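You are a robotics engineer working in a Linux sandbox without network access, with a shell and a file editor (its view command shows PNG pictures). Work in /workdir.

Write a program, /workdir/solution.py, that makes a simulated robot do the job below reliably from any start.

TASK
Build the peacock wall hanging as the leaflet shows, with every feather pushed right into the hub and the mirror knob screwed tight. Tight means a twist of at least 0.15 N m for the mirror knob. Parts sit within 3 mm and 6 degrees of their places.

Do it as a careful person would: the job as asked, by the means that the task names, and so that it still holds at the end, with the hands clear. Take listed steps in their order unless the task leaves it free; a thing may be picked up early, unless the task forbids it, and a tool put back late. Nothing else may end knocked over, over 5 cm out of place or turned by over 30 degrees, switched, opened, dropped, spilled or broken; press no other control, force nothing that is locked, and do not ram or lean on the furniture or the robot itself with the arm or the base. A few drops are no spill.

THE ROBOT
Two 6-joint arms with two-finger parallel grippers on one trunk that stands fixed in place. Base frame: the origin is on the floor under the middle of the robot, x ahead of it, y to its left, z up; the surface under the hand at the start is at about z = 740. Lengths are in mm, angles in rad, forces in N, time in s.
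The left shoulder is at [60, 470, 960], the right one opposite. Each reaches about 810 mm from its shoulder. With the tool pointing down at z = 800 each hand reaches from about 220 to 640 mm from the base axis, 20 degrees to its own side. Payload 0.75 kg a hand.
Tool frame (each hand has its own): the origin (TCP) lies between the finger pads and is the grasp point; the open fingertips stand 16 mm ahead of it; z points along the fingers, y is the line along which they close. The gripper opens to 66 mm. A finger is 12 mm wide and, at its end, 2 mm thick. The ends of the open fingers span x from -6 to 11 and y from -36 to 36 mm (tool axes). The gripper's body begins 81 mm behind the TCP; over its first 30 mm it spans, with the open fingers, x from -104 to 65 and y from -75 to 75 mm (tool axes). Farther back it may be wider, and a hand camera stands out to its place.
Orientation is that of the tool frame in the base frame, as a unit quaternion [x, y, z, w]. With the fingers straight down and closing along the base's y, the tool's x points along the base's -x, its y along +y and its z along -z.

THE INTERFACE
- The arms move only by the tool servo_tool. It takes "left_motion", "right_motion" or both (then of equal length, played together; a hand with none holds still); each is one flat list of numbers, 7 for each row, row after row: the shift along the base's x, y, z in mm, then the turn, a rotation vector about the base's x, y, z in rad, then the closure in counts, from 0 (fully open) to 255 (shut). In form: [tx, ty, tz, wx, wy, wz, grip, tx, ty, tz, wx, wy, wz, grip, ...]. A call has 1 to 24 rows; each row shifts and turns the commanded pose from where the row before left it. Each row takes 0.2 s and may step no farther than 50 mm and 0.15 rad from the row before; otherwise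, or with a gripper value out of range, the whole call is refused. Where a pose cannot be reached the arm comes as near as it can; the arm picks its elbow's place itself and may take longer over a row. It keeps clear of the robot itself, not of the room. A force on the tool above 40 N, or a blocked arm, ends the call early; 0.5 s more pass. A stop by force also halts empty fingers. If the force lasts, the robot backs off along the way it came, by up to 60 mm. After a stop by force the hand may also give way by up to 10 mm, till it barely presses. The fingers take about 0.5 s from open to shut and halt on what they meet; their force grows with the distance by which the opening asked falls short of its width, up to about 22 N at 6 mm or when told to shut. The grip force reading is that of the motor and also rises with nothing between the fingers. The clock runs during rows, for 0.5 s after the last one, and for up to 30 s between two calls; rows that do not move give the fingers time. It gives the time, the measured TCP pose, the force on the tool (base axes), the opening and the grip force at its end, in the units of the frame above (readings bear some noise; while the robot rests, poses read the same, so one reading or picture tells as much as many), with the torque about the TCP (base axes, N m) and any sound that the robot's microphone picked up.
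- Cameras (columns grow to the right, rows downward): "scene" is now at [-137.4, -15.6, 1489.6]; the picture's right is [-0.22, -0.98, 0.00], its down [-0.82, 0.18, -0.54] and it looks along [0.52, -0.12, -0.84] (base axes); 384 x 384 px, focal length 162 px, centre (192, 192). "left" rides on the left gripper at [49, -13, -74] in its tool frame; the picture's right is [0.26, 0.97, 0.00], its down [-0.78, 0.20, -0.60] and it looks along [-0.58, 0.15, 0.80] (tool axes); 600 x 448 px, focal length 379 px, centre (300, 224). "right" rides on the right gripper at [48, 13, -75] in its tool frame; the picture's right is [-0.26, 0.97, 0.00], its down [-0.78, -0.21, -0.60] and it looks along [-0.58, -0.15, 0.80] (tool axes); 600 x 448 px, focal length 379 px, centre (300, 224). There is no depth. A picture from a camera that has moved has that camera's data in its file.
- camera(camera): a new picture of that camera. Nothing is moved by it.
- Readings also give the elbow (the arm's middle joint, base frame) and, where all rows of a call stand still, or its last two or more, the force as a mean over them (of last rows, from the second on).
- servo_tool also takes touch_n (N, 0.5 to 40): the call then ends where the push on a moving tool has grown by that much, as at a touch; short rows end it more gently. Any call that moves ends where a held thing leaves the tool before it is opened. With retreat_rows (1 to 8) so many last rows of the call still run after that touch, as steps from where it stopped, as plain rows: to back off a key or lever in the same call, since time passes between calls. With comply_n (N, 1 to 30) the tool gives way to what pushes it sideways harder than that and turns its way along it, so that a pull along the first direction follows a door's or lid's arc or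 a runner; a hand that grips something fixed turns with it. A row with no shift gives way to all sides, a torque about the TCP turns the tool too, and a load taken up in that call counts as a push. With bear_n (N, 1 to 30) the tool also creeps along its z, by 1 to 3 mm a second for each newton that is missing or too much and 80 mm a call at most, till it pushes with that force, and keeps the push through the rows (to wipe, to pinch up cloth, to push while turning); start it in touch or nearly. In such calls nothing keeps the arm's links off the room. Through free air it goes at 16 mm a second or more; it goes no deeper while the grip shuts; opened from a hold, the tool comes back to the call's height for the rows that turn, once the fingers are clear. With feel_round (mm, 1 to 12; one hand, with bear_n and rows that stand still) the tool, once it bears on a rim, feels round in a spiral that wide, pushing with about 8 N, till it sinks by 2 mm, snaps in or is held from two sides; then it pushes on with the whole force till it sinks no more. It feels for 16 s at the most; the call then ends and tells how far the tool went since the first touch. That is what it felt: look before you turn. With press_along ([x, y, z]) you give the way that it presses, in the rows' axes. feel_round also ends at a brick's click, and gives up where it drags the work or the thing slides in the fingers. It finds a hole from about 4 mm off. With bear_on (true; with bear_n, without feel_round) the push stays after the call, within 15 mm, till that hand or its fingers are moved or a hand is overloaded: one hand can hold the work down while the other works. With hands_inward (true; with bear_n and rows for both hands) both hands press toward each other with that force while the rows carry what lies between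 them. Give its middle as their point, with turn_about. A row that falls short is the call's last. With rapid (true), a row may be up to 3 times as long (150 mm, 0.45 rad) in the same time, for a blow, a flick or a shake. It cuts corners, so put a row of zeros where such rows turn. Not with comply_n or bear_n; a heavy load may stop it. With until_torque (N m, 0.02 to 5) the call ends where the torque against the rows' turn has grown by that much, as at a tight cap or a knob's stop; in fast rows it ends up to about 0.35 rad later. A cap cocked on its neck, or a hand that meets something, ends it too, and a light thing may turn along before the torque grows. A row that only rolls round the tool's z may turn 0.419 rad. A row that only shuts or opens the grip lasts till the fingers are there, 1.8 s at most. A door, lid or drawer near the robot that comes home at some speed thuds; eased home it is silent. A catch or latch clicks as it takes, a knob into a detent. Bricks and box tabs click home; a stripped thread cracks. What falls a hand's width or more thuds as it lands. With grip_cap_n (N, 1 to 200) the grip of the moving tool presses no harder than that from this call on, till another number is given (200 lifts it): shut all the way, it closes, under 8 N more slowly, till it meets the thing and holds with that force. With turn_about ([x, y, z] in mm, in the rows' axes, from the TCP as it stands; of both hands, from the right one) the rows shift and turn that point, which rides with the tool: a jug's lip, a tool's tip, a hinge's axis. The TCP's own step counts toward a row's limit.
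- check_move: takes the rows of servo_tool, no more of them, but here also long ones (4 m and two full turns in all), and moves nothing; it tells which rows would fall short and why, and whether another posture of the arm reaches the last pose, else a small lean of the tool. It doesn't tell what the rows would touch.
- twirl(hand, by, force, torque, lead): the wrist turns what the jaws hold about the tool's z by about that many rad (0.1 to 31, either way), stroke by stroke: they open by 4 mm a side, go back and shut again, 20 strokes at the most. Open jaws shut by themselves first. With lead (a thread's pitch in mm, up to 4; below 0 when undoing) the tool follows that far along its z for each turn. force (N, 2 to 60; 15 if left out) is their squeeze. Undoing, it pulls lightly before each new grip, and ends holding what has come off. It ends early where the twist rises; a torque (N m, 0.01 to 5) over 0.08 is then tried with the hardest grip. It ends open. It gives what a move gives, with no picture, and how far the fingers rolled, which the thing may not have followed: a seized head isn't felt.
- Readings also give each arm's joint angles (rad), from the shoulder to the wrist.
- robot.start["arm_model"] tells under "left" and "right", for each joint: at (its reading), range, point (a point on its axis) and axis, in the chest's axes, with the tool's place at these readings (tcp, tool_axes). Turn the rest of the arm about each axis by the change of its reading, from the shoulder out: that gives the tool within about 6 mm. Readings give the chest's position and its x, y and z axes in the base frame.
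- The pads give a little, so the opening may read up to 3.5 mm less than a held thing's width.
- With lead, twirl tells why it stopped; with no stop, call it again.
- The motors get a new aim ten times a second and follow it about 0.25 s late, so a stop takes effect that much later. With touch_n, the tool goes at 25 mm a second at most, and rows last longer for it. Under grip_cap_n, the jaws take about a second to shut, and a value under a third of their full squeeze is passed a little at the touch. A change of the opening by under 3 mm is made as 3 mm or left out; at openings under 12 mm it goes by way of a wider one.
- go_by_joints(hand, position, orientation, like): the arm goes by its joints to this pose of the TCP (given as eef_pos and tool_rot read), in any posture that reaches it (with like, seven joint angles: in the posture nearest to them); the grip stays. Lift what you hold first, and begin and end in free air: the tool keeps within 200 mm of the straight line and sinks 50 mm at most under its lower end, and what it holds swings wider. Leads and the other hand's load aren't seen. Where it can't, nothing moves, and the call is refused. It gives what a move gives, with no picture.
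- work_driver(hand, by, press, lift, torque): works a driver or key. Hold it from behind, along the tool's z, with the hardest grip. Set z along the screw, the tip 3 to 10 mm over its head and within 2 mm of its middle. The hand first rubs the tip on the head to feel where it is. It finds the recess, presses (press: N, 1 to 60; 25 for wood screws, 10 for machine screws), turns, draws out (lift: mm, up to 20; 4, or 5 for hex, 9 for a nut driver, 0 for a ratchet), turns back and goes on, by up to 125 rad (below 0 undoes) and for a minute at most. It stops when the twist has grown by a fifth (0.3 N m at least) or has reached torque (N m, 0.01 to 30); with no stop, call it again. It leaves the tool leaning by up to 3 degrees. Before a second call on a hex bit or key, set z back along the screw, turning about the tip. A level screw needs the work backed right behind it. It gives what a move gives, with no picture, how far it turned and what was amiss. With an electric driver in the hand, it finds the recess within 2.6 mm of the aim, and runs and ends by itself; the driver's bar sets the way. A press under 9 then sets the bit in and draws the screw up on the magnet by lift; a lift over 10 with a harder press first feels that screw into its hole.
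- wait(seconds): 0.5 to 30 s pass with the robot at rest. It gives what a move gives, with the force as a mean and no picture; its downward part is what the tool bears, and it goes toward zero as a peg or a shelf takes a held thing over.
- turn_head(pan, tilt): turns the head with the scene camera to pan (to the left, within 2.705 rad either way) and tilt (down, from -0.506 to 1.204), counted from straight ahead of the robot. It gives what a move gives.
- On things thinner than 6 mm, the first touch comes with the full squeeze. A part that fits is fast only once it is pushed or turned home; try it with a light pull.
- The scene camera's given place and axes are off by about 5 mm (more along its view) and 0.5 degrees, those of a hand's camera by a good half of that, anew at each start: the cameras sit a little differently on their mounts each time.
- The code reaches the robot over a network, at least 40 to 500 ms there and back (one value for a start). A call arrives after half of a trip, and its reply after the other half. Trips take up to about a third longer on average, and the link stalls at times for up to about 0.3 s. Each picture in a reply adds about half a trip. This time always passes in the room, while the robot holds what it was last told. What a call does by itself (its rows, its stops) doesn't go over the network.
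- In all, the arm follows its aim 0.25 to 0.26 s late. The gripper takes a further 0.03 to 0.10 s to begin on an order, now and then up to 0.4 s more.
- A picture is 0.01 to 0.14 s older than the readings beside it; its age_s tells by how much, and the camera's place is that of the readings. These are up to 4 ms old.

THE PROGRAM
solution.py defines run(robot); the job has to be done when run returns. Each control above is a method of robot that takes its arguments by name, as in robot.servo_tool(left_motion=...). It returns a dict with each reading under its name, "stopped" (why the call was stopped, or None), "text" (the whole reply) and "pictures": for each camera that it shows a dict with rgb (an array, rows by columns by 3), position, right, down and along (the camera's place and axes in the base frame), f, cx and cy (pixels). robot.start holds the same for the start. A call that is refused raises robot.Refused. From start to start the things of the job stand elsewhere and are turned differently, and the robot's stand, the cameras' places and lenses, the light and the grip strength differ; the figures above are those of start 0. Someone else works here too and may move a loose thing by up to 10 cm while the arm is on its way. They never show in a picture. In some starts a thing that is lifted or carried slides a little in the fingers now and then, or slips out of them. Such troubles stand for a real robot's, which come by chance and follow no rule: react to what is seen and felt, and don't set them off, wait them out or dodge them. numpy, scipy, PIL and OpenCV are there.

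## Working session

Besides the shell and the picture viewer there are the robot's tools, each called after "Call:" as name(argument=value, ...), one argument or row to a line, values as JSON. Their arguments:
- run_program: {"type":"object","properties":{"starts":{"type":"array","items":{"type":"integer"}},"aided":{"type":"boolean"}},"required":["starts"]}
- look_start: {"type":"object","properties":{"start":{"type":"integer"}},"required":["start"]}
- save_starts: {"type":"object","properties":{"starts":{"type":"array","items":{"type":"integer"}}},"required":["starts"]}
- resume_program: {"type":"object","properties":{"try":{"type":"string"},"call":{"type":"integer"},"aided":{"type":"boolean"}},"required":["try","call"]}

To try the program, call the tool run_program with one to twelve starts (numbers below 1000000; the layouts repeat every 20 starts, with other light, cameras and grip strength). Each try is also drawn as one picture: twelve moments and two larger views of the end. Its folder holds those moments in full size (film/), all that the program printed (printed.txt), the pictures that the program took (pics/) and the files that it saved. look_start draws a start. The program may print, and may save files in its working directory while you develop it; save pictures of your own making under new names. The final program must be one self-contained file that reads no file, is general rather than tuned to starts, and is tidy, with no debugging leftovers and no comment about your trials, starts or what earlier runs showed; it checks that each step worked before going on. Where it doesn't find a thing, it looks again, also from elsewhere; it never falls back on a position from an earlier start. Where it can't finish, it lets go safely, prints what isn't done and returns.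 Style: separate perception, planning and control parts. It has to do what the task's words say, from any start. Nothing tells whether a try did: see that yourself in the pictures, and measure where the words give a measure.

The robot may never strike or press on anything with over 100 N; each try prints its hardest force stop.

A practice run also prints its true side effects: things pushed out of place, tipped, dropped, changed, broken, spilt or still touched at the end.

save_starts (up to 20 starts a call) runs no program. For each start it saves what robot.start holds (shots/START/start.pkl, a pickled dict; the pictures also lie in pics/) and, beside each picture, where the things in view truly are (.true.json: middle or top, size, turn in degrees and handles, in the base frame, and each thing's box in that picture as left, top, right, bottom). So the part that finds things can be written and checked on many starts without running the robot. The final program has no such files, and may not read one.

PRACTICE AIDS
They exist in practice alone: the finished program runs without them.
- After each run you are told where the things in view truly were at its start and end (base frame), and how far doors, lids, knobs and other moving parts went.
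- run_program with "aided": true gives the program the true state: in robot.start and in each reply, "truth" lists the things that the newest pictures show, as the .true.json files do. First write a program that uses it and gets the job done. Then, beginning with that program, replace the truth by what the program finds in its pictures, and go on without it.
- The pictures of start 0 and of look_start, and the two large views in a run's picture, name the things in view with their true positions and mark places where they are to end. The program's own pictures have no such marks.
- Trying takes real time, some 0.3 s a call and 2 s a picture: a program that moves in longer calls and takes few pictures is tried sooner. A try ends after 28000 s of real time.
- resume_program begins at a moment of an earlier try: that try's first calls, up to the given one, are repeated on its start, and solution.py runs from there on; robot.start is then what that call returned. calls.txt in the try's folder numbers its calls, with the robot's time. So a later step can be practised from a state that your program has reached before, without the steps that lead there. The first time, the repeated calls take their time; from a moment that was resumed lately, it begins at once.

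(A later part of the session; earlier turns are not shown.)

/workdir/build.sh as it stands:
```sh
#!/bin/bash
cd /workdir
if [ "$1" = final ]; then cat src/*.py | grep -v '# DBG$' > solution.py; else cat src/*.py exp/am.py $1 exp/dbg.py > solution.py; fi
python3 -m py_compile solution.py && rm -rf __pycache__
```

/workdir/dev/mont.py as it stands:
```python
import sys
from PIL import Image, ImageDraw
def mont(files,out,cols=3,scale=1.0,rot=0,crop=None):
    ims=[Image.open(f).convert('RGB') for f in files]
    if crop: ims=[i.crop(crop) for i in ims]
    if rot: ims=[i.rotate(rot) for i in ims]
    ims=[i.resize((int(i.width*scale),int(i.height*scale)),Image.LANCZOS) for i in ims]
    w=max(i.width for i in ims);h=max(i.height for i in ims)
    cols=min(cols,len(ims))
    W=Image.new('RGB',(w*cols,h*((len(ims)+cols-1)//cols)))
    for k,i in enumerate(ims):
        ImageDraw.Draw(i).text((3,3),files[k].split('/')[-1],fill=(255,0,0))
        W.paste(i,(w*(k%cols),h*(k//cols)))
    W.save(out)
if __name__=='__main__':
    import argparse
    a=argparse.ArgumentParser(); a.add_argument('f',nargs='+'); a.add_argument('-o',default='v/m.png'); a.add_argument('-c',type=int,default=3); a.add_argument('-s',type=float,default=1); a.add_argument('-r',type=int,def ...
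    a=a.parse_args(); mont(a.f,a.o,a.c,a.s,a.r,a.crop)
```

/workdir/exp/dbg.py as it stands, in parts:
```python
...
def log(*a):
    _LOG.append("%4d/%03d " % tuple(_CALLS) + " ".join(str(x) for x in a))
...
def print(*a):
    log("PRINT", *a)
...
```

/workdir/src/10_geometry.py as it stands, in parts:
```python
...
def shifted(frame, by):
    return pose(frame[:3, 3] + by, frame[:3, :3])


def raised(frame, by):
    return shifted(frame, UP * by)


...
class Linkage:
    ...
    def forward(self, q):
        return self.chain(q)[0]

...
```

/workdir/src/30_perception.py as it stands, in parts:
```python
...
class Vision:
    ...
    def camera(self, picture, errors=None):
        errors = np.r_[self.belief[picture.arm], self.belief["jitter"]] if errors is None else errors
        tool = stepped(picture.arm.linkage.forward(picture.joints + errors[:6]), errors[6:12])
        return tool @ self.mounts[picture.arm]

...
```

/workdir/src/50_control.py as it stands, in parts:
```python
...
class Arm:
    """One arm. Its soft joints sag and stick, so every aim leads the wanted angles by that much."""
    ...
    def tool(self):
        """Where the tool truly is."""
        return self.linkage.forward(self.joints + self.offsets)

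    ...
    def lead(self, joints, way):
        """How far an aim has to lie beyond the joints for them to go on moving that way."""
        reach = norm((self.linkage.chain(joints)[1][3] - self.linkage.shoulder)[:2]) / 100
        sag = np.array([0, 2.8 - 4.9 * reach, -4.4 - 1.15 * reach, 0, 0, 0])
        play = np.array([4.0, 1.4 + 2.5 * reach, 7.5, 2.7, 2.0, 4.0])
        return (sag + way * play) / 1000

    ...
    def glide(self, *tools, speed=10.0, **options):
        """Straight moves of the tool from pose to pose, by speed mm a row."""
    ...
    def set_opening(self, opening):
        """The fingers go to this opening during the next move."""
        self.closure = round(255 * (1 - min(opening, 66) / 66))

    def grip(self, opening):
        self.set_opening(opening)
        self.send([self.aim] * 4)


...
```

Call:
run_program(
  starts=[0,9],
  aided=true,
)

```text
start 0: the program ran to its end; ended at 2308 s after 1322 calls; force stops 0; side effects: none; picture: runs/019_start0/film.png
truly, at the start (base frame, mm): peacock board middle [408.0, -76.0, 766.0], turned 9.0 degrees; long feather middle [252.0, 247.0, 750.0], turned -91.0 degrees; short feather middle [286.0, -267.0, 750.0], turned 167.0 degrees; long feather middle [310.0, 247.0, 750.0], turned -91.0 degrees; short feather middle [300.0, -322.0, 750.0], turned 0.0 degrees; long feather middle [368.0, 246.0, 750.0], turned -91.0 degrees; short feather middle [300.0, -378.0, 750.0], turned 0.0 degrees; long feather middle [426.0, 245.0, 750.0], turned -91.0 degrees; short feather middle [300.0, -434.0, 750.0], turned 0.0 degrees; long feather middle [645.0, 282.0, 745.0], turned -51.0 degrees; peacock wing middle [411.0, -301.0, 750.0], turned -90.0 degrees; peacock wing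 middle [499.0, -303.0, 750.0], turned -90.0 degrees; peacock body middle [477.0, -417.0, 750.0], turned -90.0 degrees; mirror knob middle [374.0, -416.0, 752.0], turned -90.0 degrees; long feather tray middle [368.0, 246.0, 746.0], turned -91.0 degrees; peacock piece tray middle [400.0, -350.0, 746.0], turned -90.0 degrees
truly, at the end (base frame, mm): peacock board middle [343.0, -76.0, 766.0], turned 8.0 degrees; long feather middle [338.0, -36.0, 755.0], turned 98.0 degrees; long feather middle [321.0, 241.0, 755.0], turned -99.0 degrees; long feather middle [287.0, -63.0, 755.0], turned 138.0 degrees; long feather middle [394.0, -48.0, 755.0], turned 58.0 degrees; long feather middle [230.0, -128.0, 760.0], turned -93.0 degrees; peacock wing middle [411.0, -301.0, 750.0], turned -90.0 degrees; peacock wing middle [499.0, -303.0, 750.0], turned -90.0 degrees; peacock body middle [477.0, -417.0, 750.0], turned -90.0 degrees; mirror knob middle [374.0, -416.0, 752.0], turned -90.0 degrees; peacock piece tray middle [400.0, -350.0, 746.0], turned -90.0 degrees; long feather tray middle [368.0, 246.0, 746.0], turned -91.0 degrees
 261/087 PRINT Setback: stopped in row 7 (left hand): the held thing left the tool; the commanded pose is now the measured one
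 527/195 PRINT Setback: the arm fell short
 561/205 PRINT Setback: the arm fell short
 595/215 PRINT Setback: the arm fell short
 629/225 PRINT Setback: the arm fell short
 663/235 PRINT Setback: the arm fell short
 697/245 PRINT Setback: the arm fell short
 731/255 PRINT Setback: the arm fell short
 765/265 PRINT Setback: the arm fell short
 788/271 PRINT Setback: stopped in row 6 (right hand): the held thing left the tool; the commanded pose is now the measured one
 889/314 PRINT Setback: no part for the next seat is in reach
 991/357 PRINT Setback: no part for the next seat is in reach
1100/400 PRINT Setback: no part for the next seat is in reach
1209/443 PRINT Setback: no part for the next seat is in reach
1318/486 PRINT Setback: no part for the next seat is in reach
{'enter short feather': 5} moves 20 [1322, 486] real 1933 cpu 219

start 9: the program ran to its end; ended at 511 s after 333 calls; force stops 0; side effects: none; picture: runs/019_start9/film.png
truly, at the start (base frame, mm): peacock board middle [397.0, -26.0, 766.0], turned 168.0 degrees; long feather middle [276.0, 405.0, 750.0], turned -98.0 degrees; short feather middle [291.0, -228.0, 750.0], turned 169.0 degrees; long feather middle [334.0, 398.0, 750.0], turned -98.0 degrees; short feather middle [282.0, -275.0, 750.0], turned 0.0 degrees; long feather middle [391.0, 390.0, 750.0], turned -98.0 degrees; short feather middle [282.0, -331.0, 750.0], turned 0.0 degrees; long feather middle [449.0, 382.0, 750.0], turned -98.0 degrees; short feather middle [283.0, -387.0, 750.0], turned 0.0 degrees; long feather middle [634.0, 363.0, 745.0], turned -101.0 degrees; peacock wing middle [407.0, -301.0, 750.0], turned 90.0 degrees; peacock wing middle [473.0, -227.0, 750.0], turned 83.0 degrees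; peacock body middle [459.0, -369.0, 750.0], turned -90.0 degrees; mirror knob middle [357.0, -368.0, 752.0], turned -90.0 degrees; long feather tray middle [391.0, 390.0, 746.0], turned -98.0 degrees; peacock piece tray middle [382.0, -302.0, 746.0], turned -90.0 degrees
truly, at the end (base frame, mm): peacock board middle [335.0, 107.0, 766.0], turned 165.0 degrees; long feather middle [423.0, 112.0, 755.0], turned -28.0 degrees; short feather middle [310.0, 98.0, 755.0], turned -125.0 degrees; long feather middle [334.0, 398.0, 750.0], turned -98.0 degrees; short feather middle [391.0, 104.0, 755.0], turned -48.0 degrees; long feather middle [381.0, 72.0, 755.0], turned -68.0 degrees; short feather middle [351.0, 87.0, 755.0], turned -88.0 degrees; long feather middle [449.0, 382.0, 750.0], turned -98.0 degrees; short feather middle [280.0, 131.0, 755.0], turned -162.0 degrees; long feather middle [634.0, 363.0, 745.0], turned -101.0 degrees; peacock wing middle [407.0, -301.0, 750.0], turned 90.0 degrees; peacock wing middle [473.0, -227.0, 750.0], turned 83.0 degrees; peacock body middle [459.0, -369.0, 750.0], turned -90.0 degrees; mirror knob middle [357.0, -368.0, 752.0], turned -90.0 degrees; peacock piece tray middle [382.0, -302.0, 746.0], turned -90.0 degrees
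 for the next seat is in reach
 322/096 PRINT Setback: no part for the next seat is in reach
 325/096 PRINT Setback: no part for the next seat is in reach
 328/096 PRINT Setback: no part for the next seat is in reach
 331/096 PRINT Setback: no part for the next seat is in reach
 333/096 PRINT CRASH 9, in recover
    self.let_go(10 if arm.closure == 255 else 0)
    ~~~~~~~~~~~^^^^^^^^^^^^^^^^^^^^^^^^^^^^^^^^^
  File "solution.py", line 1560, in let_go
    self.rise(max(CARRY_Z, arm.tool[2, 3] + 40))
    ~~~~~~~~~^^^^^^^^^^^^^^^^^^^^^^^^^^^^^^^^^^^
  File "solution.py", line 1494, in rise
    arm.glide(*[stop for stop in stops if stop is not None], speed=12)
    ~~~~~~~~~^^^^^^^^^^^^^^^^^^^^^^^^^^^^^^^^^^^^^^^^^^^^^^^^^^^^^^^^^
  File "solution.py", line 1461, in glide
    if np.abs(np.diff([self.joints, *path], axis=0)).max() > 0.5:
       ~~~~~~~~~~~~~~~~~~~~~~~~~~~~~~~~~~~~~~~~~~~~~~~~~^^
    return umr_maximum(a, axis, None, out, keepdims, initial, where)
ValueError: zero-size array to reduction operation maximum which has no identity

{'enter short feather': 1} moves 12 [333, 96] real 516 cpu 24
```

```bash
cd /workdir && grep -v "      fit\|    route\|    follow\|    tray" runs/019_start0/log.txt | cut -c1-200 | head -130
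```

```text
   8/003 survey 0.741823136806488 410.0 -75.0 10.0 [(np.float32(0.7136077), '[370.0 245.0 740.0 | 0.0 0.0 0.0]'), (np.float32(0.96646553), '[405.0 -350.0 740.0 | 0.0 0.0 0.0]'), (np.float32(0.94409), 
  10/004 cal left [  2.6   2.3   0.  -40.9 -36.1  -2.4] [427.4 -115.1 750.2 | 0.0 0.0 9.3]
  12/005 cal left [  2.8   1.3   1.3 -40.9 -36.4  -6.1] [427.3 -114.9 750.4 | 0.0 0.0 9.2]
  14/006 cal left [  2.3   1.3   2.2 -39.8 -37.6  -7.4] [427.0 -115.3 750.4 | 0.0 0.0 9.1]
  16/007     observe [('long feather', [261.0, 250.0, 755.0], -90), ('long feather', [320.0, 250.0, 755.0], -90), ('long feather', [378.0, 250.0, 755.0], -90), ('long feather', [436.0, 250.0, 755.0], 
  18/008     observe [('long feather', [435.0, 251.0, 755.0], -90), ('long feather', [377.0, 251.0, 755.0], -90)]
  21/009 cal right [ 15.    3.7  -9.8 -40.1 -16.2   4.2] [418.9 -120.5 751.0 | 0.0 0.0 8.4]
  23/010 cal right [ 14.3   3.7 -10.1 -40.1 -18.    2.7] [419.2 -120.3 751.0 | 0.0 0.0 8.4]
  25/011 cal right [ 14.9   5.1 -12.6 -39.8 -14.9   1.8] [419.1 -120.5 750.9 | 0.0 0.0 8.5]
  27/012     observe [('knob', [383.0, -414.0, 758.0], 0), ('short feather', [308.0, -432.0, 755.0], 0), ('short feather', [308.0, -375.0, 755.0], 0), ('right wing', [511.0, -299.0, 755.0], -90), ('sh
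  29/013     observe [('knob', [381.0, -416.0, 758.0], 0), ('left wing', [419.0, -299.0, 755.0], -90), ('right wing', [508.0, -302.0, 755.0], -90), ('body', [484.0, -417.0, 755.0], -90)]
  32/014     observe [('long feather', [258.0, 248.0, 755.0], -91), ('long feather', [317.0, 247.0, 755.0], -91), ('long feather', [375.0, 247.0, 755.0], -91), ('long feather', [433.0, 246.0, 755.0], 
  34/015     observe [('long feather', [432.0, 245.0, 755.0], -91)]
  36/016     observe []
  38/017     observe [('long feather', [432.0, 245.0, 755.0], -91), ('long feather', [652.0, 281.0, 750.0], -51)]
  38/017   board cost 13.139037155112167 [(0.3, [-60.0, 0.0]), (np.float64(0.3), [-60.0, 20.0])]
  38/017 MOVE right board [419.2 -120.2 751.5 | 0.0 0.0 8.5] w6 lean(0 -0) cost 0.0 [359.2 -120.2 751.5 | 0.0 0.0 8.5]
  45/019   down [0.9 -0.9 -0.3 | -0.2 0.2 0.2] 24
  46/019   grip 5.5 6
  52/020   dragged [365.5 -124.0 751.5 | 0.0 0.0 8.2]
  52/020   board cost 1.1390371551121659 []
  52/020 MOVE right short feather [275.3 -374.7 744.9 | 0.0 0.0 -0.2] w24 lean(0 -0) cost 0.0 seat 2
  55/021     observe [('short feather', [306.0, -378.0, 755.0], 0), ('short feather', [306.0, -322.0, 755.0], 0), ('short feather', [305.0, -435.0, 755.0], 0), ('short feather', [291.0, -265.0, 755.0]
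  59/022   down [0.2 0.8 -0.7 | 0.1 -0.1 0.1] 42
  60/022   grip 22.7 24
  62/023     in hand 100 107 [0.4 0.1 -0.3 | 0.1 -0.1 -1.1] 22.7
  66/024     in hand 96 107 [0.0 0.0 -0.1 | -0.1 -0.1 -0.0] 22.7
  66/024   sight [33.1 -0.2 65.5 | -0.2 -0.0 0.1] board moved [-0.2 -0.3 -0.0 | 0.0 0.0 0.2]
  68/025     in hand 96 107 [0.1 0.1 -0.0 | 0.0 0.1 -0.1] 22.7
  68/025   sight [32.0 1.2 7.8 | 0.1 -2.6 -0.3] board moved [0.1 0.6 -0.0 | 0.0 0.0 0.0]
  70/026     in hand 92 101 [-0.1 0.0 -0.2 | -0.0 -0.3 -0.0] 22.7
  70/026   sight [12.9 0.5 -1.1 | -0.1 -2.3 -0.1] board moved [0.1 -0.2 -0.0 | 0.0 0.0 -0.0]
  73/027     in hand 84 94 [0.0 0.7 0.4 | 0.1 0.3 -0.8] 22.7
  73/027   sight [-1.5 -0.3 -0.2 | 0.3 0.1 0.7] board moved [0.9 -0.9 -0.0 | 0.0 0.0 0.2]
  78/028     check short feather 93 104
  78/028   review short feather [-0.7 -0.4 -0.8 | 0.0 0.0 0.9]
  78/028 MOVE right short feather [273.7 -321.7 745.5 | 0.0 0.0 -0.0] w24 lean(0 -0) cost 0.0 seat 1
  81/029     observe [('short feather', [306.0, -322.0, 755.0], 0), ('short feather', [292.0, -266.0, 755.0], 167), ('short feather', [305.0, -435.0, 755.0], 0)]
  85/030   down [-1.2 -0.1 -0.7 | -0.2 0.2 0.3] 42
  86/030   grip 22.7 24
  88/031     in hand 98 107 [0.4 0.4 0.0 | 0.1 0.2 -0.5] 22.7
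  91/032     in hand 97 108 [-0.1 0.0 0.0 | -0.0 -0.1 -0.0] 22.7
  91/032   sight [32.8 -1.0 66.0 | -0.3 0.0 0.1] board moved [-0.3 -0.2 -0.0 | 0.0 0.0 0.2]
  93/033     in hand 98 108 [0.0 0.1 -0.1 | -0.3 -0.0 -0.1] 22.7
  93/033   sight [32.0 2.1 8.9 | -0.5 -2.5 -0.1] board moved [0.4 0.3 -0.0 | 0.0 0.0 0.1]
  95/034     in hand 90 103 [0.0 0.1 0.1 | -0.0 0.2 -0.1] 22.7
  95/034   sight [11.1 0.3 -0.6 | 0.1 -2.7 0.2] board moved [-0.3 0.3 0.0 | 0.0 0.0 -0.1]
  98/035     in hand 82 93 [0.0 0.7 0.2 | 0.2 0.2 -0.8] 22.7
  98/035   sight [-1.2 -0.3 0.0 | 0.3 0.3 0.9] board moved [-0.2 -1.8 -0.0 | 0.0 0.0 0.0]
 103/036     check short feather 94 105
 103/036   review short feather [-0.5 -0.3 -0.8 | 0.0 0.0 0.9]
 103/036 MOVE right short feather [272.9 -435.2 745.3 | 0.0 0.0 -0.1] w24 lean(-0 -0) cost 0.5 seat 3
 106/037     observe [('short feather', [305.0, -434.0, 755.0], 0)]
 110/038   down [0.2 0.7 -0.2 | -0.1 -0.2 0.1] 42
 111/038   grip 22.4 24
 113/039     in hand 92 95 [0.2 -0.0 -0.3 | -0.0 -0.1 -0.9] 22.4
 116/040     in hand 95 99 [7.1 -1.8 5.3 | -0.1 5.4 2.1] 22.2
 116/040   sight [40.9 -0.5 60.1 | -1.3 -5.1 -1.7] board moved [0.0 -0.1 0.0 | 0.0 0.0 -0.0]
 118/041     in hand 93 99 [0.2 -0.1 0.1 | 0.1 0.4 0.1] 22.2
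 118/041   sight [33.0 3.0 7.2 | 0.5 -3.0 -0.3] board moved [-0.3 0.7 -0.0 | 0.0 0.0 0.0]
 120/042     in hand 87 99 [0.0 0.0 -0.0 | 0.1 0.0 -0.1] 22.2
 120/042   sight [18.6 -3.3 0.0 | 0.2 -2.4 1.4] board moved [0.3 -0.1 -0.0 | 0.0 0.0 -0.4]
 120/042 RETRY enter short feather
 123/043     in hand 94 99 [-0.0 -0.1 0.0 | 0.1 -0.0 0.1] 22.2
 123/043   sight [31.7 0.8 6.9 | 0.0 -2.6 -0.5] board moved [-0.1 0.5 -0.0 | 0.0 0.0 0.5]
 125/044     in hand 87 99 [-0.0 0.0 -0.0 | -0.1 -0.0 -0.0] 22.2
 125/044   sight [18.7 -3.2 0.5 | -0.3 -2.6 1.3] board moved [0.6 -0.5 -0.0 | 0.0 0.0 -0.6]
 125/044 RETRY enter short feather
 128/045     in hand 93 99 [-0.0 -0.0 0.0 | 0.0 -0.0 0.0] 22.2
 128/045   sight [31.7 1.5 7.3 | 0.3 -2.5 -0.5] board moved [-0.4 0.5 0.0 | 0.0 0.0 0.6]
 130/046     in hand 88 99 [0.0 0.0 -0.1 | -0.0 -0.0 -0.0] 22.2
 130/046   sight [18.7 -3.3 0.1 | -0.4 -2.8 0.7] board moved [0.1 -0.2 -0.0 | 0.0 0.0 -0.4]
 130/046 RETRY enter short feather
 133/047     in hand 92 99 [0.0 0.0 -0.0 | -0.0 0.0 0.0] 22.2
 133/047   sight [31.5 -3.3 9.7 | -0.5 -2.4 -0.5] board moved [-0.1 0.1 0.0 | 0.0 0.0 0.5]
 135/048     in hand 88 99 [0.0 -0.0 -0.0 | -0.0 0.0 0.0] 22.2
 135/048   sight [18.7 -3.6 -0.8 | -0.4 -2.7 1.1] board moved [0.4 -0.4 -0.0 | 0.0 0.0 -0.3]
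 135/048 RETRY enter short feather
 138/049     in hand 94 99 [-0.0 -0.0 0.0 | 0.1 -0.0 0.0] 22.2
 138/049   sight [31.9 0.2 8.5 | -0.0 -2.4 -0.3] board moved [-0.4 0.1 0.0 | 0.0 0.0 0.3]
 140/050     in hand 88 99 [0.0 0.0 -0.0 | 0.0 -0.0 -0.0] 22.2
 140/050   sight [18.2 -1.7 -0.1 | -0.2 -2.6 0.7] board moved [0.2 0.1 0.0 | 0.0 0.0 -0.4]
 140/050 RETRY enter short feather
 143/051     in hand 92 100 [-0.3 0.0 -1.3 | -0.1 -1.6 -0.0] 22.2
 143/051   sight [31.3 -2.5 9.5 | -0.3 -1.0 -0.5] board moved [-0.2 0.1 -0.0 | 0.0 0.0 0.5]
 145/052     in hand 87 100 [0.1 0.0 -0.1 | -0.0 0.0 -0.0] 22.2
 145/052   sight [16.1 -1.5 -0.4 | 0.0 -2.5 0.7] board moved [0.0 -0.7 -0.1 | 0.0 0.0 -0.9]
 148/053     in hand 77 91 [0.2 -0.1 0.8 | 0.2 0.9 0.1] 22.2
 148/053   sight [-0.2 -0.6 0.2 | -0.4 -0.6 -0.7] board moved [3.2 0.4 -0.0 | 0.0 0.0 0.4]
 153/054     check short feather 97 105
 153/054   review short feather [0.0 -0.3 -0.2 | 0.0 -0.0 -1.1]
 153/054 MOVE right short feather [322.5 -273.7 745.3 | 0.0 0.0 166.6] w24 lean(10 -0) cost 1.2 seat 0
 155/055     observe [('short feather', [292.0, -267.0, 755.0], 167), ('left wing', [419.0, -301.0, 755.0], -91)]
 159/056   down [0.3 0.3 0.4 | 0.2 -0.2 0.1] 36
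 160/056   grip 22.7 24
 162/057     in hand 94 105 [-0.0 0.1 -0.8 | 0.3 -0.0 0.1] 22.7
 165/058     in hand 93 105 [-0.0 0.0 -0.0 | -0.4 0.0 -0.0] 22.7
 165/058   sight [31.9 0.5 64.3 | -0.8 0.2 0.1] board moved [-0.4 -0.2 -0.0 | 0.0 0.0 -0.2]
 167/059     in hand 89 105 [-0.0 0.1 -0.2 | -0.3 -0.2 -0.1] 22.7
 167/059   sight [30.2 0.3 8.3 | -0.8 -1.9 0.3] board moved [-0.1 -0.2 0.0 | 0.0 0.0 -0.1]
 169/060     in hand 79 99 [0.1 0.2 -0.1 | -0.1 -0.0 -0.2] 22.7
 169/060   sight [10.9 -0.6 -0.2 | -0.3 -2.6 0.2] board moved [-0.1 0.7 -0.1 | 0.0 0.0 -0.2]
 172/061     in hand 74 89 [-0.1 0.3 0.0 | 0.1 -0.1 -0.3] 22.7
 172/061   sight [-1.2 -0.0 0.1 | -0.2 0.3 0.5] board moved [-0.1 -0.8 0.0 | 0.0 0.0 0.0]
 177/062     check short feather 93 101
 177/062   review short feather [-0.5 -0.3 -0.8 | 0.0 0.0 0.2]
 177/062   board cost 15.462820290646569 [(np.float64(5.0), [-20.0, 20.0]), (np.float64(5.4), [-20.0, 40.0])]
 177/062 MOVE right board [366.6 -127.5 750.9 | 0.0 0.0 7.9] w6 lean(0 -0) cost 0.0 [346.6 -107.5 750.9 | 0.0 0.0 7.9]
 183/064   down [-0.2 -0.1 -0.1 | 0.0 -0.0 0.1] 24
 184/064   grip 5.5 6
 190/065   dragged [353.9 -114.1 751.1 | 0.0 0.0 7.8]
 190/065   board cost 6.565287507446693 [(np.float64(5.2), [0.0, 20.0]), (np.float64(5.5), [0.0, 40.0])]
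 190/065 MOVE left long feather [258.9 300.9 745.1 | -0.0 -0.0 -90.6] w30 lean(0 -0) cost 0.0 seat 6
 194/066     observe [('long feather', [258.0, 248.0, 755.0], -91), ('long feather', [316.0, 247.0, 755.0], -91)]
 198/067   down [0.2 -0.9 0.0 | -0.0 -0.1 -0.3] 48
 199/067   grip 28.6 30.4
 201/068     in hand 134 138 [0.4 -0.2 -0.2 | 0.1 -0.0 0.0] 28.6
 204/069     in hand 120 137 [0.1 -0.0 0.0 | -0.1 0.1 0.0] 28.6
 204/069   sight [31.3 1.0 64.2 | -0.3 -0.1 -0.1] board moved [-0.1 0.0 -0.0 | 0.0 0.0 0.1]
 206/070     in hand 123 138 [-0.1 0.0 -0.0 | 0.3 -0.1 -0.0] 28.6
 206/070   sight [32.7 -1.1 9.0 | -0.0 -2.3 0.1] board moved [0.2 -0.1 -0.0 | 0.0 0.0 0.1]
 208/071     in hand 116 138 [-0.0 0.0 -1.7 | 0.5 -1.0 -0.1] 28.6
 208/071   sight [12.8 -0.2 0.4 | 0.4 -1.8 -0.2] board moved [0.1 -0.2 -0.0 | 0.0 0.0 0.2]
 211/072     in hand 112 130 [0.0 0.0 0.9 | -0.2 0.5 0.0] 28.6
 211/072   sight [-1.5 -0.3 0.4 | -0.3 -0.0 0.5] board moved [-0.7 -1.3 0.0 | 0.0 0.0 -0.6]
 216/073     check long feather 125 137
 216/073   review long feather [-0.6 -0.7 -0.6 | 0.0 -0.0 0.5]
 216/073 MOVE left long feather [374.9 299.6 744.8 | -0.0 -0.0 -90.7] w30 lean(0 -0) cost 0.0 seat 7
 218/074     observe [('long feather', [431.0, 245.0, 755.0], -91), ('long feather', [373.0, 246.0, 755.0], -91), ('long feather', [315.0, 247.0, 755.0], -91)]
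 222/075   down [-0.9 -1.2 -0.4 | 0.1 -0.1 -0.5] 48
```

View /workdir/runs/019_start0/film.png

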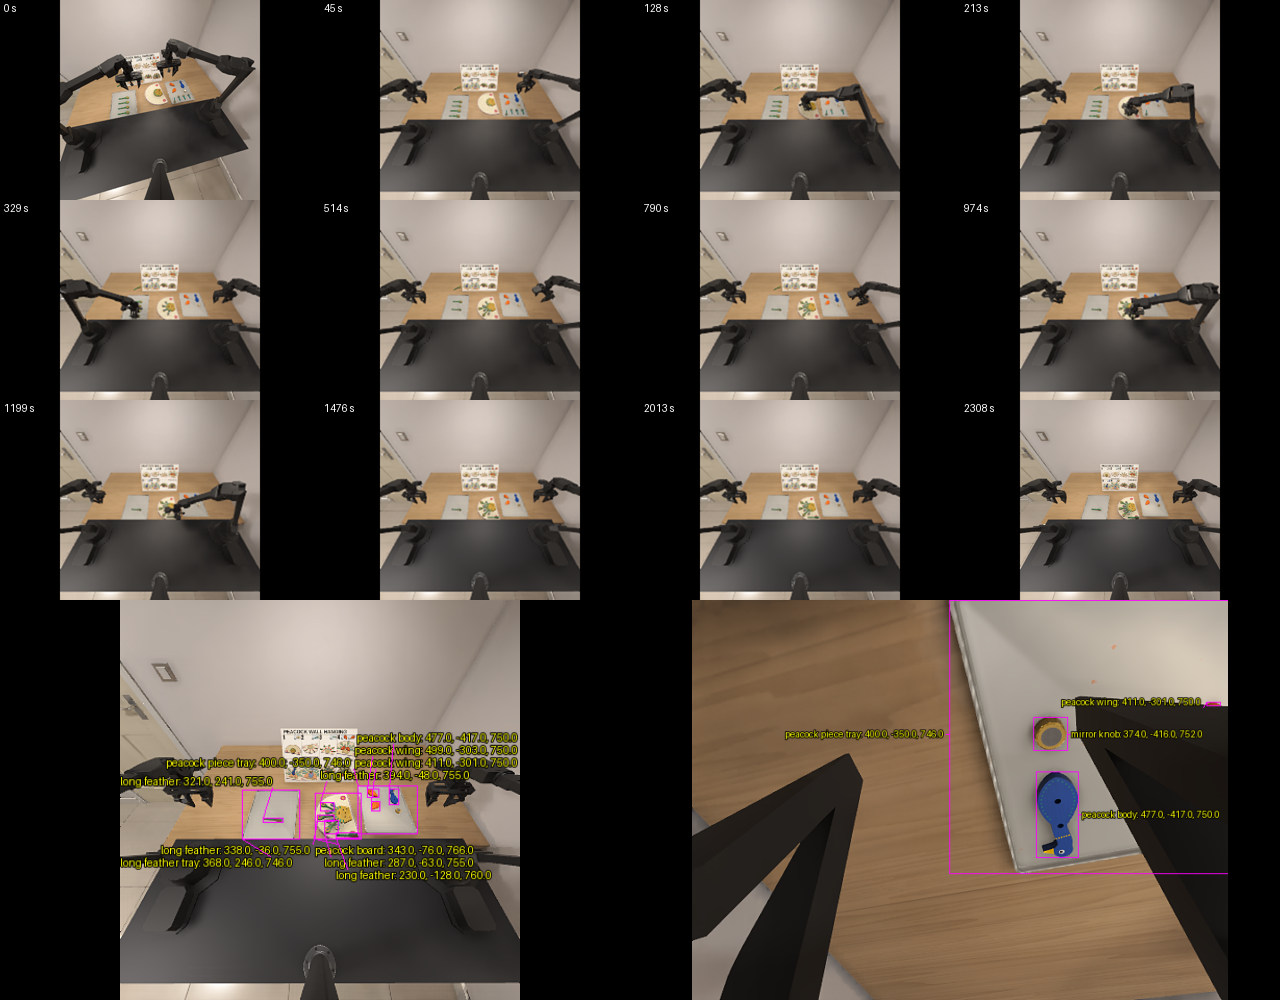

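```bash
cd /workdir && cat > dev/lg.sh <<'E'
#!/bin/bash
# lg.sh run from to [grep -v pattern]
awk -v a=$2 -v b=$3 -F/ '/^ *[0-9]+\/[0-9]+ /{on=($1+0>=a && $1+0<=b)} on' runs/$1/log.txt | grep -v "${4:-      fit\|    route\|    follow\|    tray}" | sed 's/np.float[0-9]*//g; s/\.0,/,/g; s/\.0\]/]/g; s/ feather/F/g; s/  */ /g' | cut -c1-${5:-170}
E
chmod +x dev/lg.sh; dev/lg.sh 019_start0 252 268; dev/lg.sh 019_start0 0 2000 | grep "MOVE\|PRINT" | tail -32 | head -22; dev/lg.sh 019_start0 520 528 xx 400; dev/lg.sh 019_start0 770 790;  echo; dev/lg.sh 019_start9 255 300 | tail -22
```

```text
 257/085 check longF 0 145
 259/086 check longF 0 127
 261/087 check longF 0 9
 261/087 PRINT Setback: stopped in row 7 (left hand): the held thing left the tool; the commanded pose is now the measured one
 267/088 observe [('longF', [432, 245, 755], -91)]
 103/036 MOVE right shortF [272.9 -435.2 745.3 | 0.0 0.0 -0.1] w24 lean(-0 -0) cost 0.5 seat 3
 153/054 MOVE right shortF [322.5 -273.7 745.3 | 0.0 0.0 166.6] w24 lean(10 -0) cost 1.2 seat 0
 177/062 MOVE right board [366.6 -127.5 750.9 | 0.0 0.0 7.9] w6 lean(0 -0) cost 0.0 [346.6 -107.5 750.9 | 0.0 0.0 7.9]
 190/065 MOVE left longF [258.9 300.9 745.1 | -0.0 -0.0 -90.6] w30 lean(0 -0) cost 0.0 seat 6
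 216/073 MOVE left longF [374.9 299.6 744.8 | -0.0 -0.0 -90.7] w30 lean(0 -0) cost 0.0 seat 7
 240/081 MOVE left longF [316.1 299.8 745.2 | -0.0 -0.0 -90.8] w30 lean(-10 -0) cost 0.6 seat 5
 261/087 PRINT Setback: stopped in row 7 (left hand): the held thing left the tool; the commanded pose is now the measured one
 362/130 MOVE left longF [431.7 297.9 745.2 | -0.0 -0.0 -90.7] w30 lean(-10 -0) cost 0.6 seat 5
 476/181 MOVE left longF [619.6 322.2 739.8 | 0.0 0.0 -51.2] w7 lean(10 -0) cost 6.1 [328.0 60.0 740.0 | 0.0 0.0 180]
 494/185 MOVE right longF [326.9 58.8 740.0 | 0.0 0.0 179.7] w30 lean(0 -0) cost 0.0 seat 8
 527/195 PRINT Setback: the arm fell short
 530/195 MOVE right longF [244.6 -68.9 750.0 | -0.0 -0.0 -90.3] w30 lean(0 -0) cost 0.0 seat 8
 561/205 PRINT Setback: the arm fell short
 564/205 MOVE right longF [245.2 -67.6 750.0 | -0.0 -0.0 -90.3] w30 lean(0 -0) cost 0.0 seat 8
 595/215 PRINT Setback: the arm fell short
 598/215 MOVE right longF [245.0 -67.2 750.0 | -0.0 -0.0 -90.2] w30 lean(0 -0) cost 0.0 seat 8
 629/225 PRINT Setback: the arm fell short
 632/225 MOVE right longF [243.8 -67.7 750.0 | 0.0 0.0 -89.9] w30 lean(0 -0) cost 0.0 seat 8
 663/235 PRINT Setback: the arm fell short
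 666/235 MOVE right longF [243.9 -68.8 750.0 | 0.0 0.0 -89.9] w30 lean(0 -0) cost 0.0 seat 8
 697/245 PRINT Setback: the arm fell short
 700/245 MOVE right longF [244.4 -66.4 750.0 | -0.0 -0.0 -90.2] w30 lean(0 -0) cost 0.0 seat 8
 521/192 follow board 455 661
 521/192 check longF 2 162
 521/192 route 0 inf 24
 523/193 follow board 517 823
 523/193 check longF 2 88
 523/193 route 0 inf 24
 525/194 follow board 713 1105
 525/194 check longF 0 54
 525/194 route 0 inf 24
 527/195 follow board 545 797
 527/195 check longF 2 95
 527/195 PRINT Setback: the arm fell short
 770/266 observe [('longF', [244, -119, 760], -90)]
 774/267 down [-0.8 -0.5 0.1 | -0.0 0.2 -0.3] 48
 775/267 grip 28.6 30.4
 776/267 STOP time: 1316.8
left_eef_pos: [269.6, 467.1, 957.6]
left_tool_rot: [-0.016, 1, -0.016, -0.022]
left_ft_force: [1.2, 0.6, -0.1]
left_wrist_torque: [0.02, 0.02, 0.06]
left_gripper_width: 16.1
left_gripper_force: 0.1
left_joint angles: [-0.016, -0.407, 0, 2.325, 0.033, 1.267, 0.005]
left_elbow: [-3.9, 469.1, 1259.2]
right_eef_pos: [242.8, -159.7, 826.6]
right_tool_rot: [-0.689, 0.725, 0.012, -0.015]
right_ft_force: [0.5, -0.4, 0.7]
right_wrist_torque: [-0.04, -0.06, 0]
right_gripper_width: 0.0
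right_gripper_force: 17.4
right_joint angles: [1.021, 0.297, 0, 2.019, 0.042, 0.852, -0.527]
right_elbow: [134.9, -346.9, 1229.9]
right joints allow a turn about the tool's z of: [3.491, -2.443]
chest position: [-0.1, -0, 959.7]
chest axes: [[1, 0, 0], [0, 1, 0], [0, 0, 1]]
head pan, tilt: [0, 0.909]
stopped in row 6 (right hand): the held thing left the tool; the commanded pose is now the measured one
 782/268 check longF 3 173
 784/269 check longF 0 98
 786/270 check longF 0 58
 788/271 check longF 0 86
 788/271 PRINT Setback: stopped in row 6 (right hand): the held thing left the tool; the commanded pose is now the measured one

chest axes: [[1, 0, 0], [0, 1, 0], [0, 0, 1]]
head pan, tilt: [0, 0.909]
 260/082 in hand 137 156 [-0.0 -0.1 0.1 | -0.2 -0.0 0.1] 28.5
 262/083 in hand 136 144 [0.6 -5.1 0.2 | 0.5 0.2 3.2] 28.6
 269/084 check longF 4 170
 271/085 check longF 2 47
 273/086 check longF 3 154
 275/087 check longF 1 13
 275/087 PRINT Setback: the arm fell short
 278/087 MOVE left longF [221.7 135.0 750.0 | 0.0 0.0 60.1] w30 lean(0 -0) cost 0.0 seat 7
 280/088 observe [('longF', [249, 181, 761], 60)]
 284/089 down [0.0 -0.3 0.1 | -0.1 0.2 -0.2] 48
 285/089 grip 28.6 30.4
 287/090 in hand 128 136 [-0.3 0.8 -0.9 | 0.2 0.1 -0.4] 28.6
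 290/091 in hand 98 136 [0.1 0.2 -0.1 | 0.1 0.0 -0.2] 28.6
 290/091 sight [31.5 1.2 63.4 | 0.2 -0.0 0.2] board moved [0.1 0.4 -0.0 | 0.0 0.0 -0.3]
 292/092 in hand 111 139 [0.1 -0.1 0.0 | 0.3 0.1 0] 28.6
 292/092 sight [32.3 -1.4 9.5 | 0.0 -2.4 0.9] board moved [-0.2 0.7 -0.1 | 0.0 0.0 -1]
 294/093 in hand 110 135 [-0.0 0.1 -0.1 | -0.1 -0.0 -0] 28.6
 294/093 sight [11.3 0.7 0.4 | -0.3 -2.7 -0.1] board moved [-0.5 0.9 -0.1 | 0.0 0.0 0.3]
 297/094 in hand 109 129 [0.1 -0.1 0.0 | -0.1 0.0 0] 28.6
 297/094 sight [-7.5 21.0 1.2 | -0.2 0.4 39.8] board moved [-1.5 4.2 0.1 | 0.0 0.0 -39.9]
```

```bash
cd /workdir && dev/lg.sh 019_start0 240 256 | grep -v "^left_\|^right_\|^chest\|^head" | cut -c1-250; dev/lg.sh 019_start0 497 520 | grep -v "^left_\|^right_\|^chest\|^head"| cut -c1-250| grep -v "in hand";  dev/lg.sh 019_start9 250 260 xx 400| grep -v "^left_\|^right_\|^chest\|^head\|fit" | tail -8;  dev/lg.sh 019_start9 297 308 xx | grep -v fit | head; dev/lg.sh 019_start0 262 365 | cut -c1-100 | head -12; python3 dev/mont.py $(ls runs/019_start0/pics/*.png | sed -n '92,100p') -c 3 -s .7
```

```text
 240/081 check longF 130 140
 240/081 review longF [-1.1 -0.6 -0.2 | 0.0 -0.0 0.8]
 240/081 MOVE left longF [316.1 299.8 745.2 | -0.0 -0.0 -90.8] w30 lean(-10 -0) cost 0.6 seat 5
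 242/082 observe [('longF', [315, 247, 756], -91)]
 246/083 down [-0.3 -0.9 -0.2 | -0.1 0.0 -0] 48
 247/083 grip 28.6 30.4
 248/083 STOP time: 414.3
left joints allow a turn about the tool's z of: [5.585, -0.524]
stopped in row 7 (left hand): the held thing left the tool; the commanded pose is now the measured one
 497/186 observe []
 501/187 down [0.7 -3.0 -1.9 | -0.4 0.2 0.2] 48
 502/187 grip 28.6 30.4
 507/189 sight [30.8 0.2 65.8 | 0.4 -0.3 -0.2] board moved [0.1 -0.3 0.0 | 0.0 0.0 0.2]
 508/189 STOP time: 862.4
right hand out of reach, approached as far as the arm can: row 10 (row 10: the arm would meet the robot's body; short by 5.0 mm and 0.0 rad)
right joints allow a turn about the tool's z of: [0, -0.175]
 255/081 in hand 115 139 [-0.0 0.1 0.0 | 0.1 -0.0 -0.1] 28.5
 255/081 follow board 92 124
 255/081 sight [33.2 1.6 66.3 | 0.4 0.4 -0.3] board moved [1.1 0.0 -0.2 | 0.0 0.0 0.1]
 256/081 STOP time: 394.7
left hand out of reach, approached as far as the arm can: row 4 (row 4: the arm would meet the robot's body; short by 3.0 mm and 0.0 rad)
left joints allow a turn about the tool's z of: [0, 0]
 260/082 in hand 137 156 [-0.0 -0.1 0.1 | -0.2 -0.0 0.1] 28.5
 260/082 route 0 inf 24
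 297/094 in hand 109 129 [0.1 -0.1 0.0 | -0.1 0.0 0] 28.6
 297/094 follow board 227 332
 297/094 sight [-7.5 21.0 1.2 | -0.2 0.4 39.8] board moved [-1.5 4.2 0.1 | 0.0 0.0 -39.9]
 302/095 follow board 430 801
 302/095 route 0 inf 24
 304/096 follow board 452 731
 304/096 check longF 104 118
 304/096 review longF [3.6 1.6 -3.5 | 0.0 -0.0 -1.1]
 304/096 PRINT Setback: no part for the next seat is in reach
 307/096 board cost 0.0 []
 267/088 observe [('longF', [432, 245, 755], -91)]
 269/089 observe [('longF', [427, 245, 755], -83)]
 271/090 observe [('longF', [431, 244, 755], -91), ('longF', [650, 281, 750], -51)]
 273/091 observe []
 275/092 observe []
 277/093 observe [('longF', [432, 244, 755], -91), ('longF', [652, 280, 750], -51)]
 279/094 observe []
 281/095 observe [('longF', [651, 280, 750], -51)]
 283/096 observe []
 286/097 observe []
 289/098 observe []
 291/099 observe []
```

View /workdir/v/m.png

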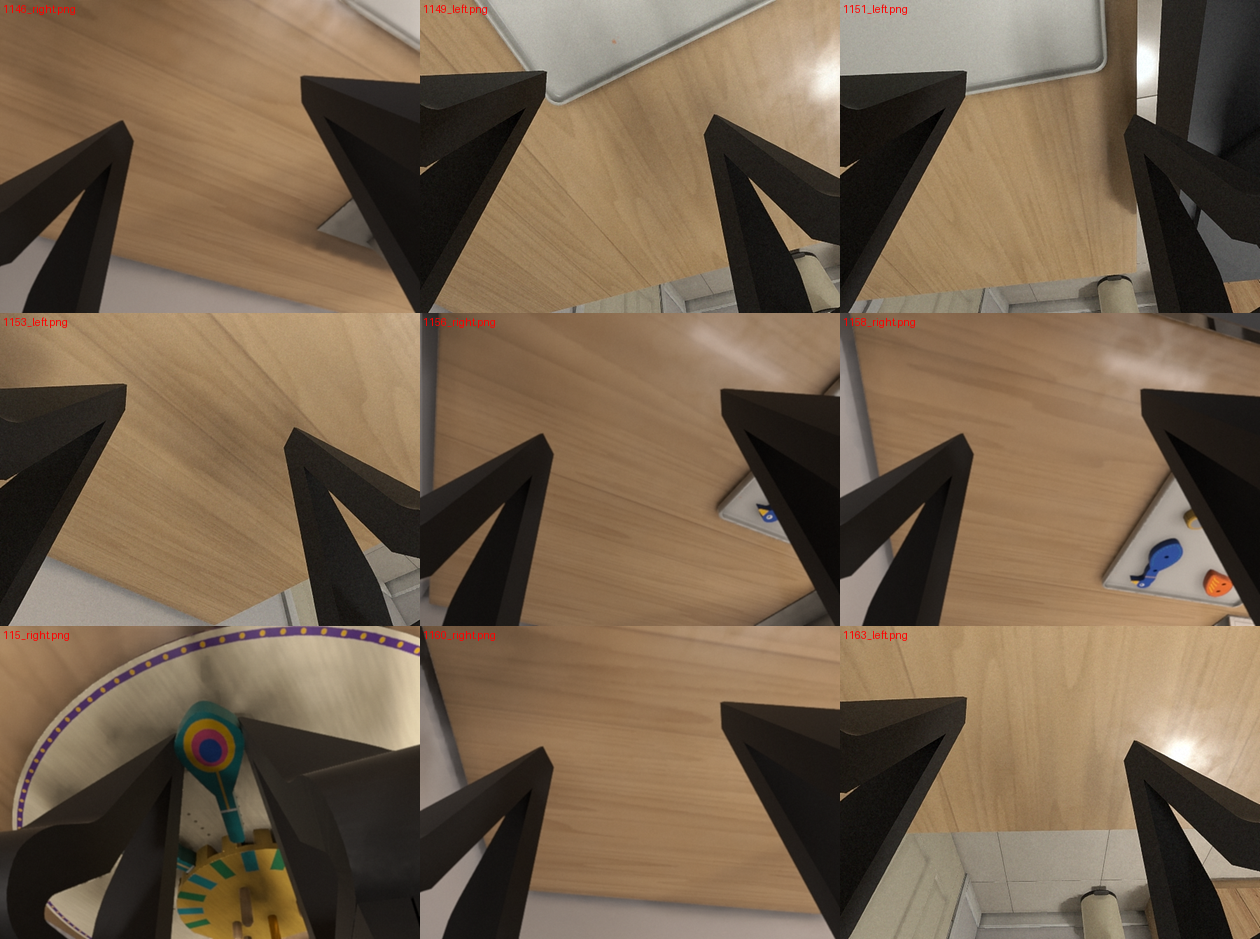

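```bash
cd /workdir && ls runs/019_start0/pics/*.png | grep "/2[4-7][0-9]_\|/7[7-9][0-9]_" | tr '\n' ' '; python3 dev/mont.py runs/019_start0/pics/{243_left,266_left,268_left,781_right,783_right,787_right}.png -c 3 -s .9
```

```text
runs/019_start0/pics/241_left.png runs/019_start0/pics/244_left.png runs/019_start0/pics/247_left.png runs/019_start0/pics/252_left.png runs/019_start0/pics/254_left.png runs/019_start0/pics/257_left.png runs/019_start0/pics/262_left.png runs/019_start0/pics/265_left.png runs/019_start0/pics/267_left.png runs/019_start0/pics/270_left.png runs/019_start0/pics/273_left.png runs/019_start0/pics/278_left.png runs/019_start0/pics/770_right.png runs/019_start0/pics/775_right.png runs/019_start0/pics/777_right.png runs/019_start0/pics/784_right.png runs/019_start0/pics/786_right.png runs/019_start0/pics/788_right.png runs/019_start0/pics/790_right.png runs/019_start0/pics/795_right.png runs/019_start0/pics/797_right.png Traceback (most recent call last):
  File "/workdir/dev/mont.py", line 18, in <module>
    a=a.parse_args(); mont(a.f,a.o,a.c,a.s,a.r,a.crop)
                      ~~~~^^^^^^^^^^^^^^^^^^^^^^^^^^^^
  File "/workdir/dev/mont.py", line 4, in mont
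    ims=[Image.open(f).convert('RGB') for f in files]
         ~~~~~~~~~~^^^
    fp = builtins.open(filename, "rb")
FileNotFoundError: [Errno 2] No such file or directory: 'runs/019_start0/pics/243_left.png'
```

View /workdir/v/m.png

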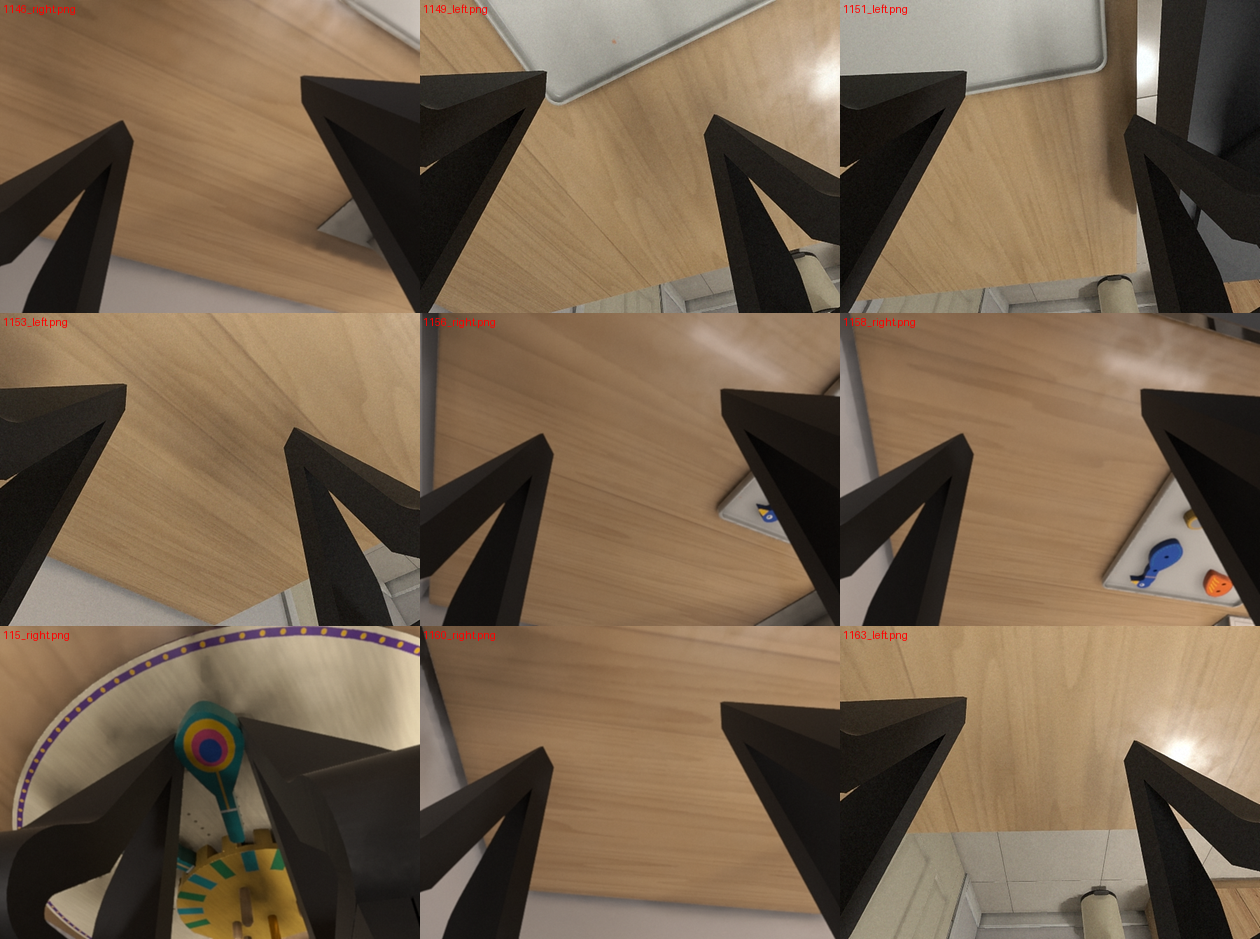

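```bash
cd /workdir && cat > dev/pic.py <<'E'
import sys,glob,re
sys.path.insert(0,'dev')
from mont import mont
def files(run):
    f=[x for x in glob.glob(f'runs/{run}/pics/*.png') if not x.split('/')[-1].startswith('000_')]
    return sorted(f,key=lambda x:int(re.match(r'\d+',x.split('/')[-1])[0]))
if __name__=='__main__':
    f=files(sys.argv[1]); n=[int(a) for a in sys.argv[2].split(',')]
    mont([f[i-1] for i in n],'v/m.png',int(sys.argv[3]) if len(sys.argv)>3 else 3,float(sys.argv[4]) if len(sys.argv)>4 else .75)
E
python3 dev/pic.py 019_start0 83,88,89,268,269,271
```

```text
(no output)
```

View /workdir/v/m.png

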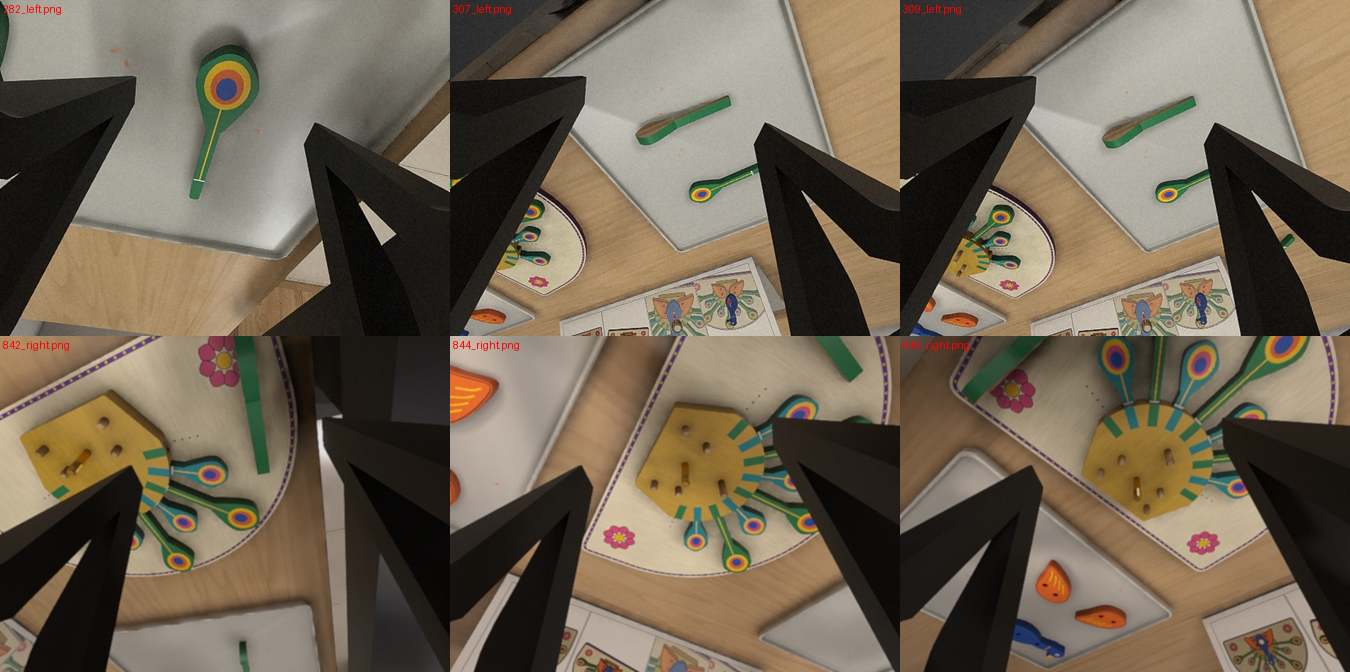

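```bash
cd /workdir && sed -n '240,252p' runs/019_start0/calls.txt; cat > exp/k.py <<'E'
def run(robot):
    a=Arm(robot,'left'); a.offsets=np.array([2.3,1.3,2.2,-39.8,-37.6,-7.4])*1e-3; a.set_opening(48)
    a.aim=a.joints+a.lead(a.joints,0); a.command=a.linkage.forward(a.joints); a.aim=a.joints
    a.grip(24); print(a.opening,a.reply['left_gripper_force'])
    try:
        a.glide(*[raised(a.tool,z) for z in (28,56,84)],speed=12)
    except Setback as e: print(e)
    print(a.opening,a.tool[2,3]); robot.camera(camera='left')
    try: a.glide(shifted(a.tool,(60,-100,0)),speed=30); a.glide(shifted(a.tool,(-60,100,0)),speed=30)
    except Setback as e: print(e)
    print(a.opening); robot.camera(camera='left')
E
./build.sh exp/k.py
```

```text
240 399.1 s camera
241 403.6 s servo_tool
242 403.8 s camera
243 406.0 s servo_tool
244 406.1 s camera
245 408.0 s servo_tool
246 410.1 s servo_tool
247 411.8 s servo_tool
248 414.3 s servo_tool
249 415.2 s servo_tool
250 416.9 s servo_tool
251 418.9 s servo_tool
252 419.8 s go_by_joints
```

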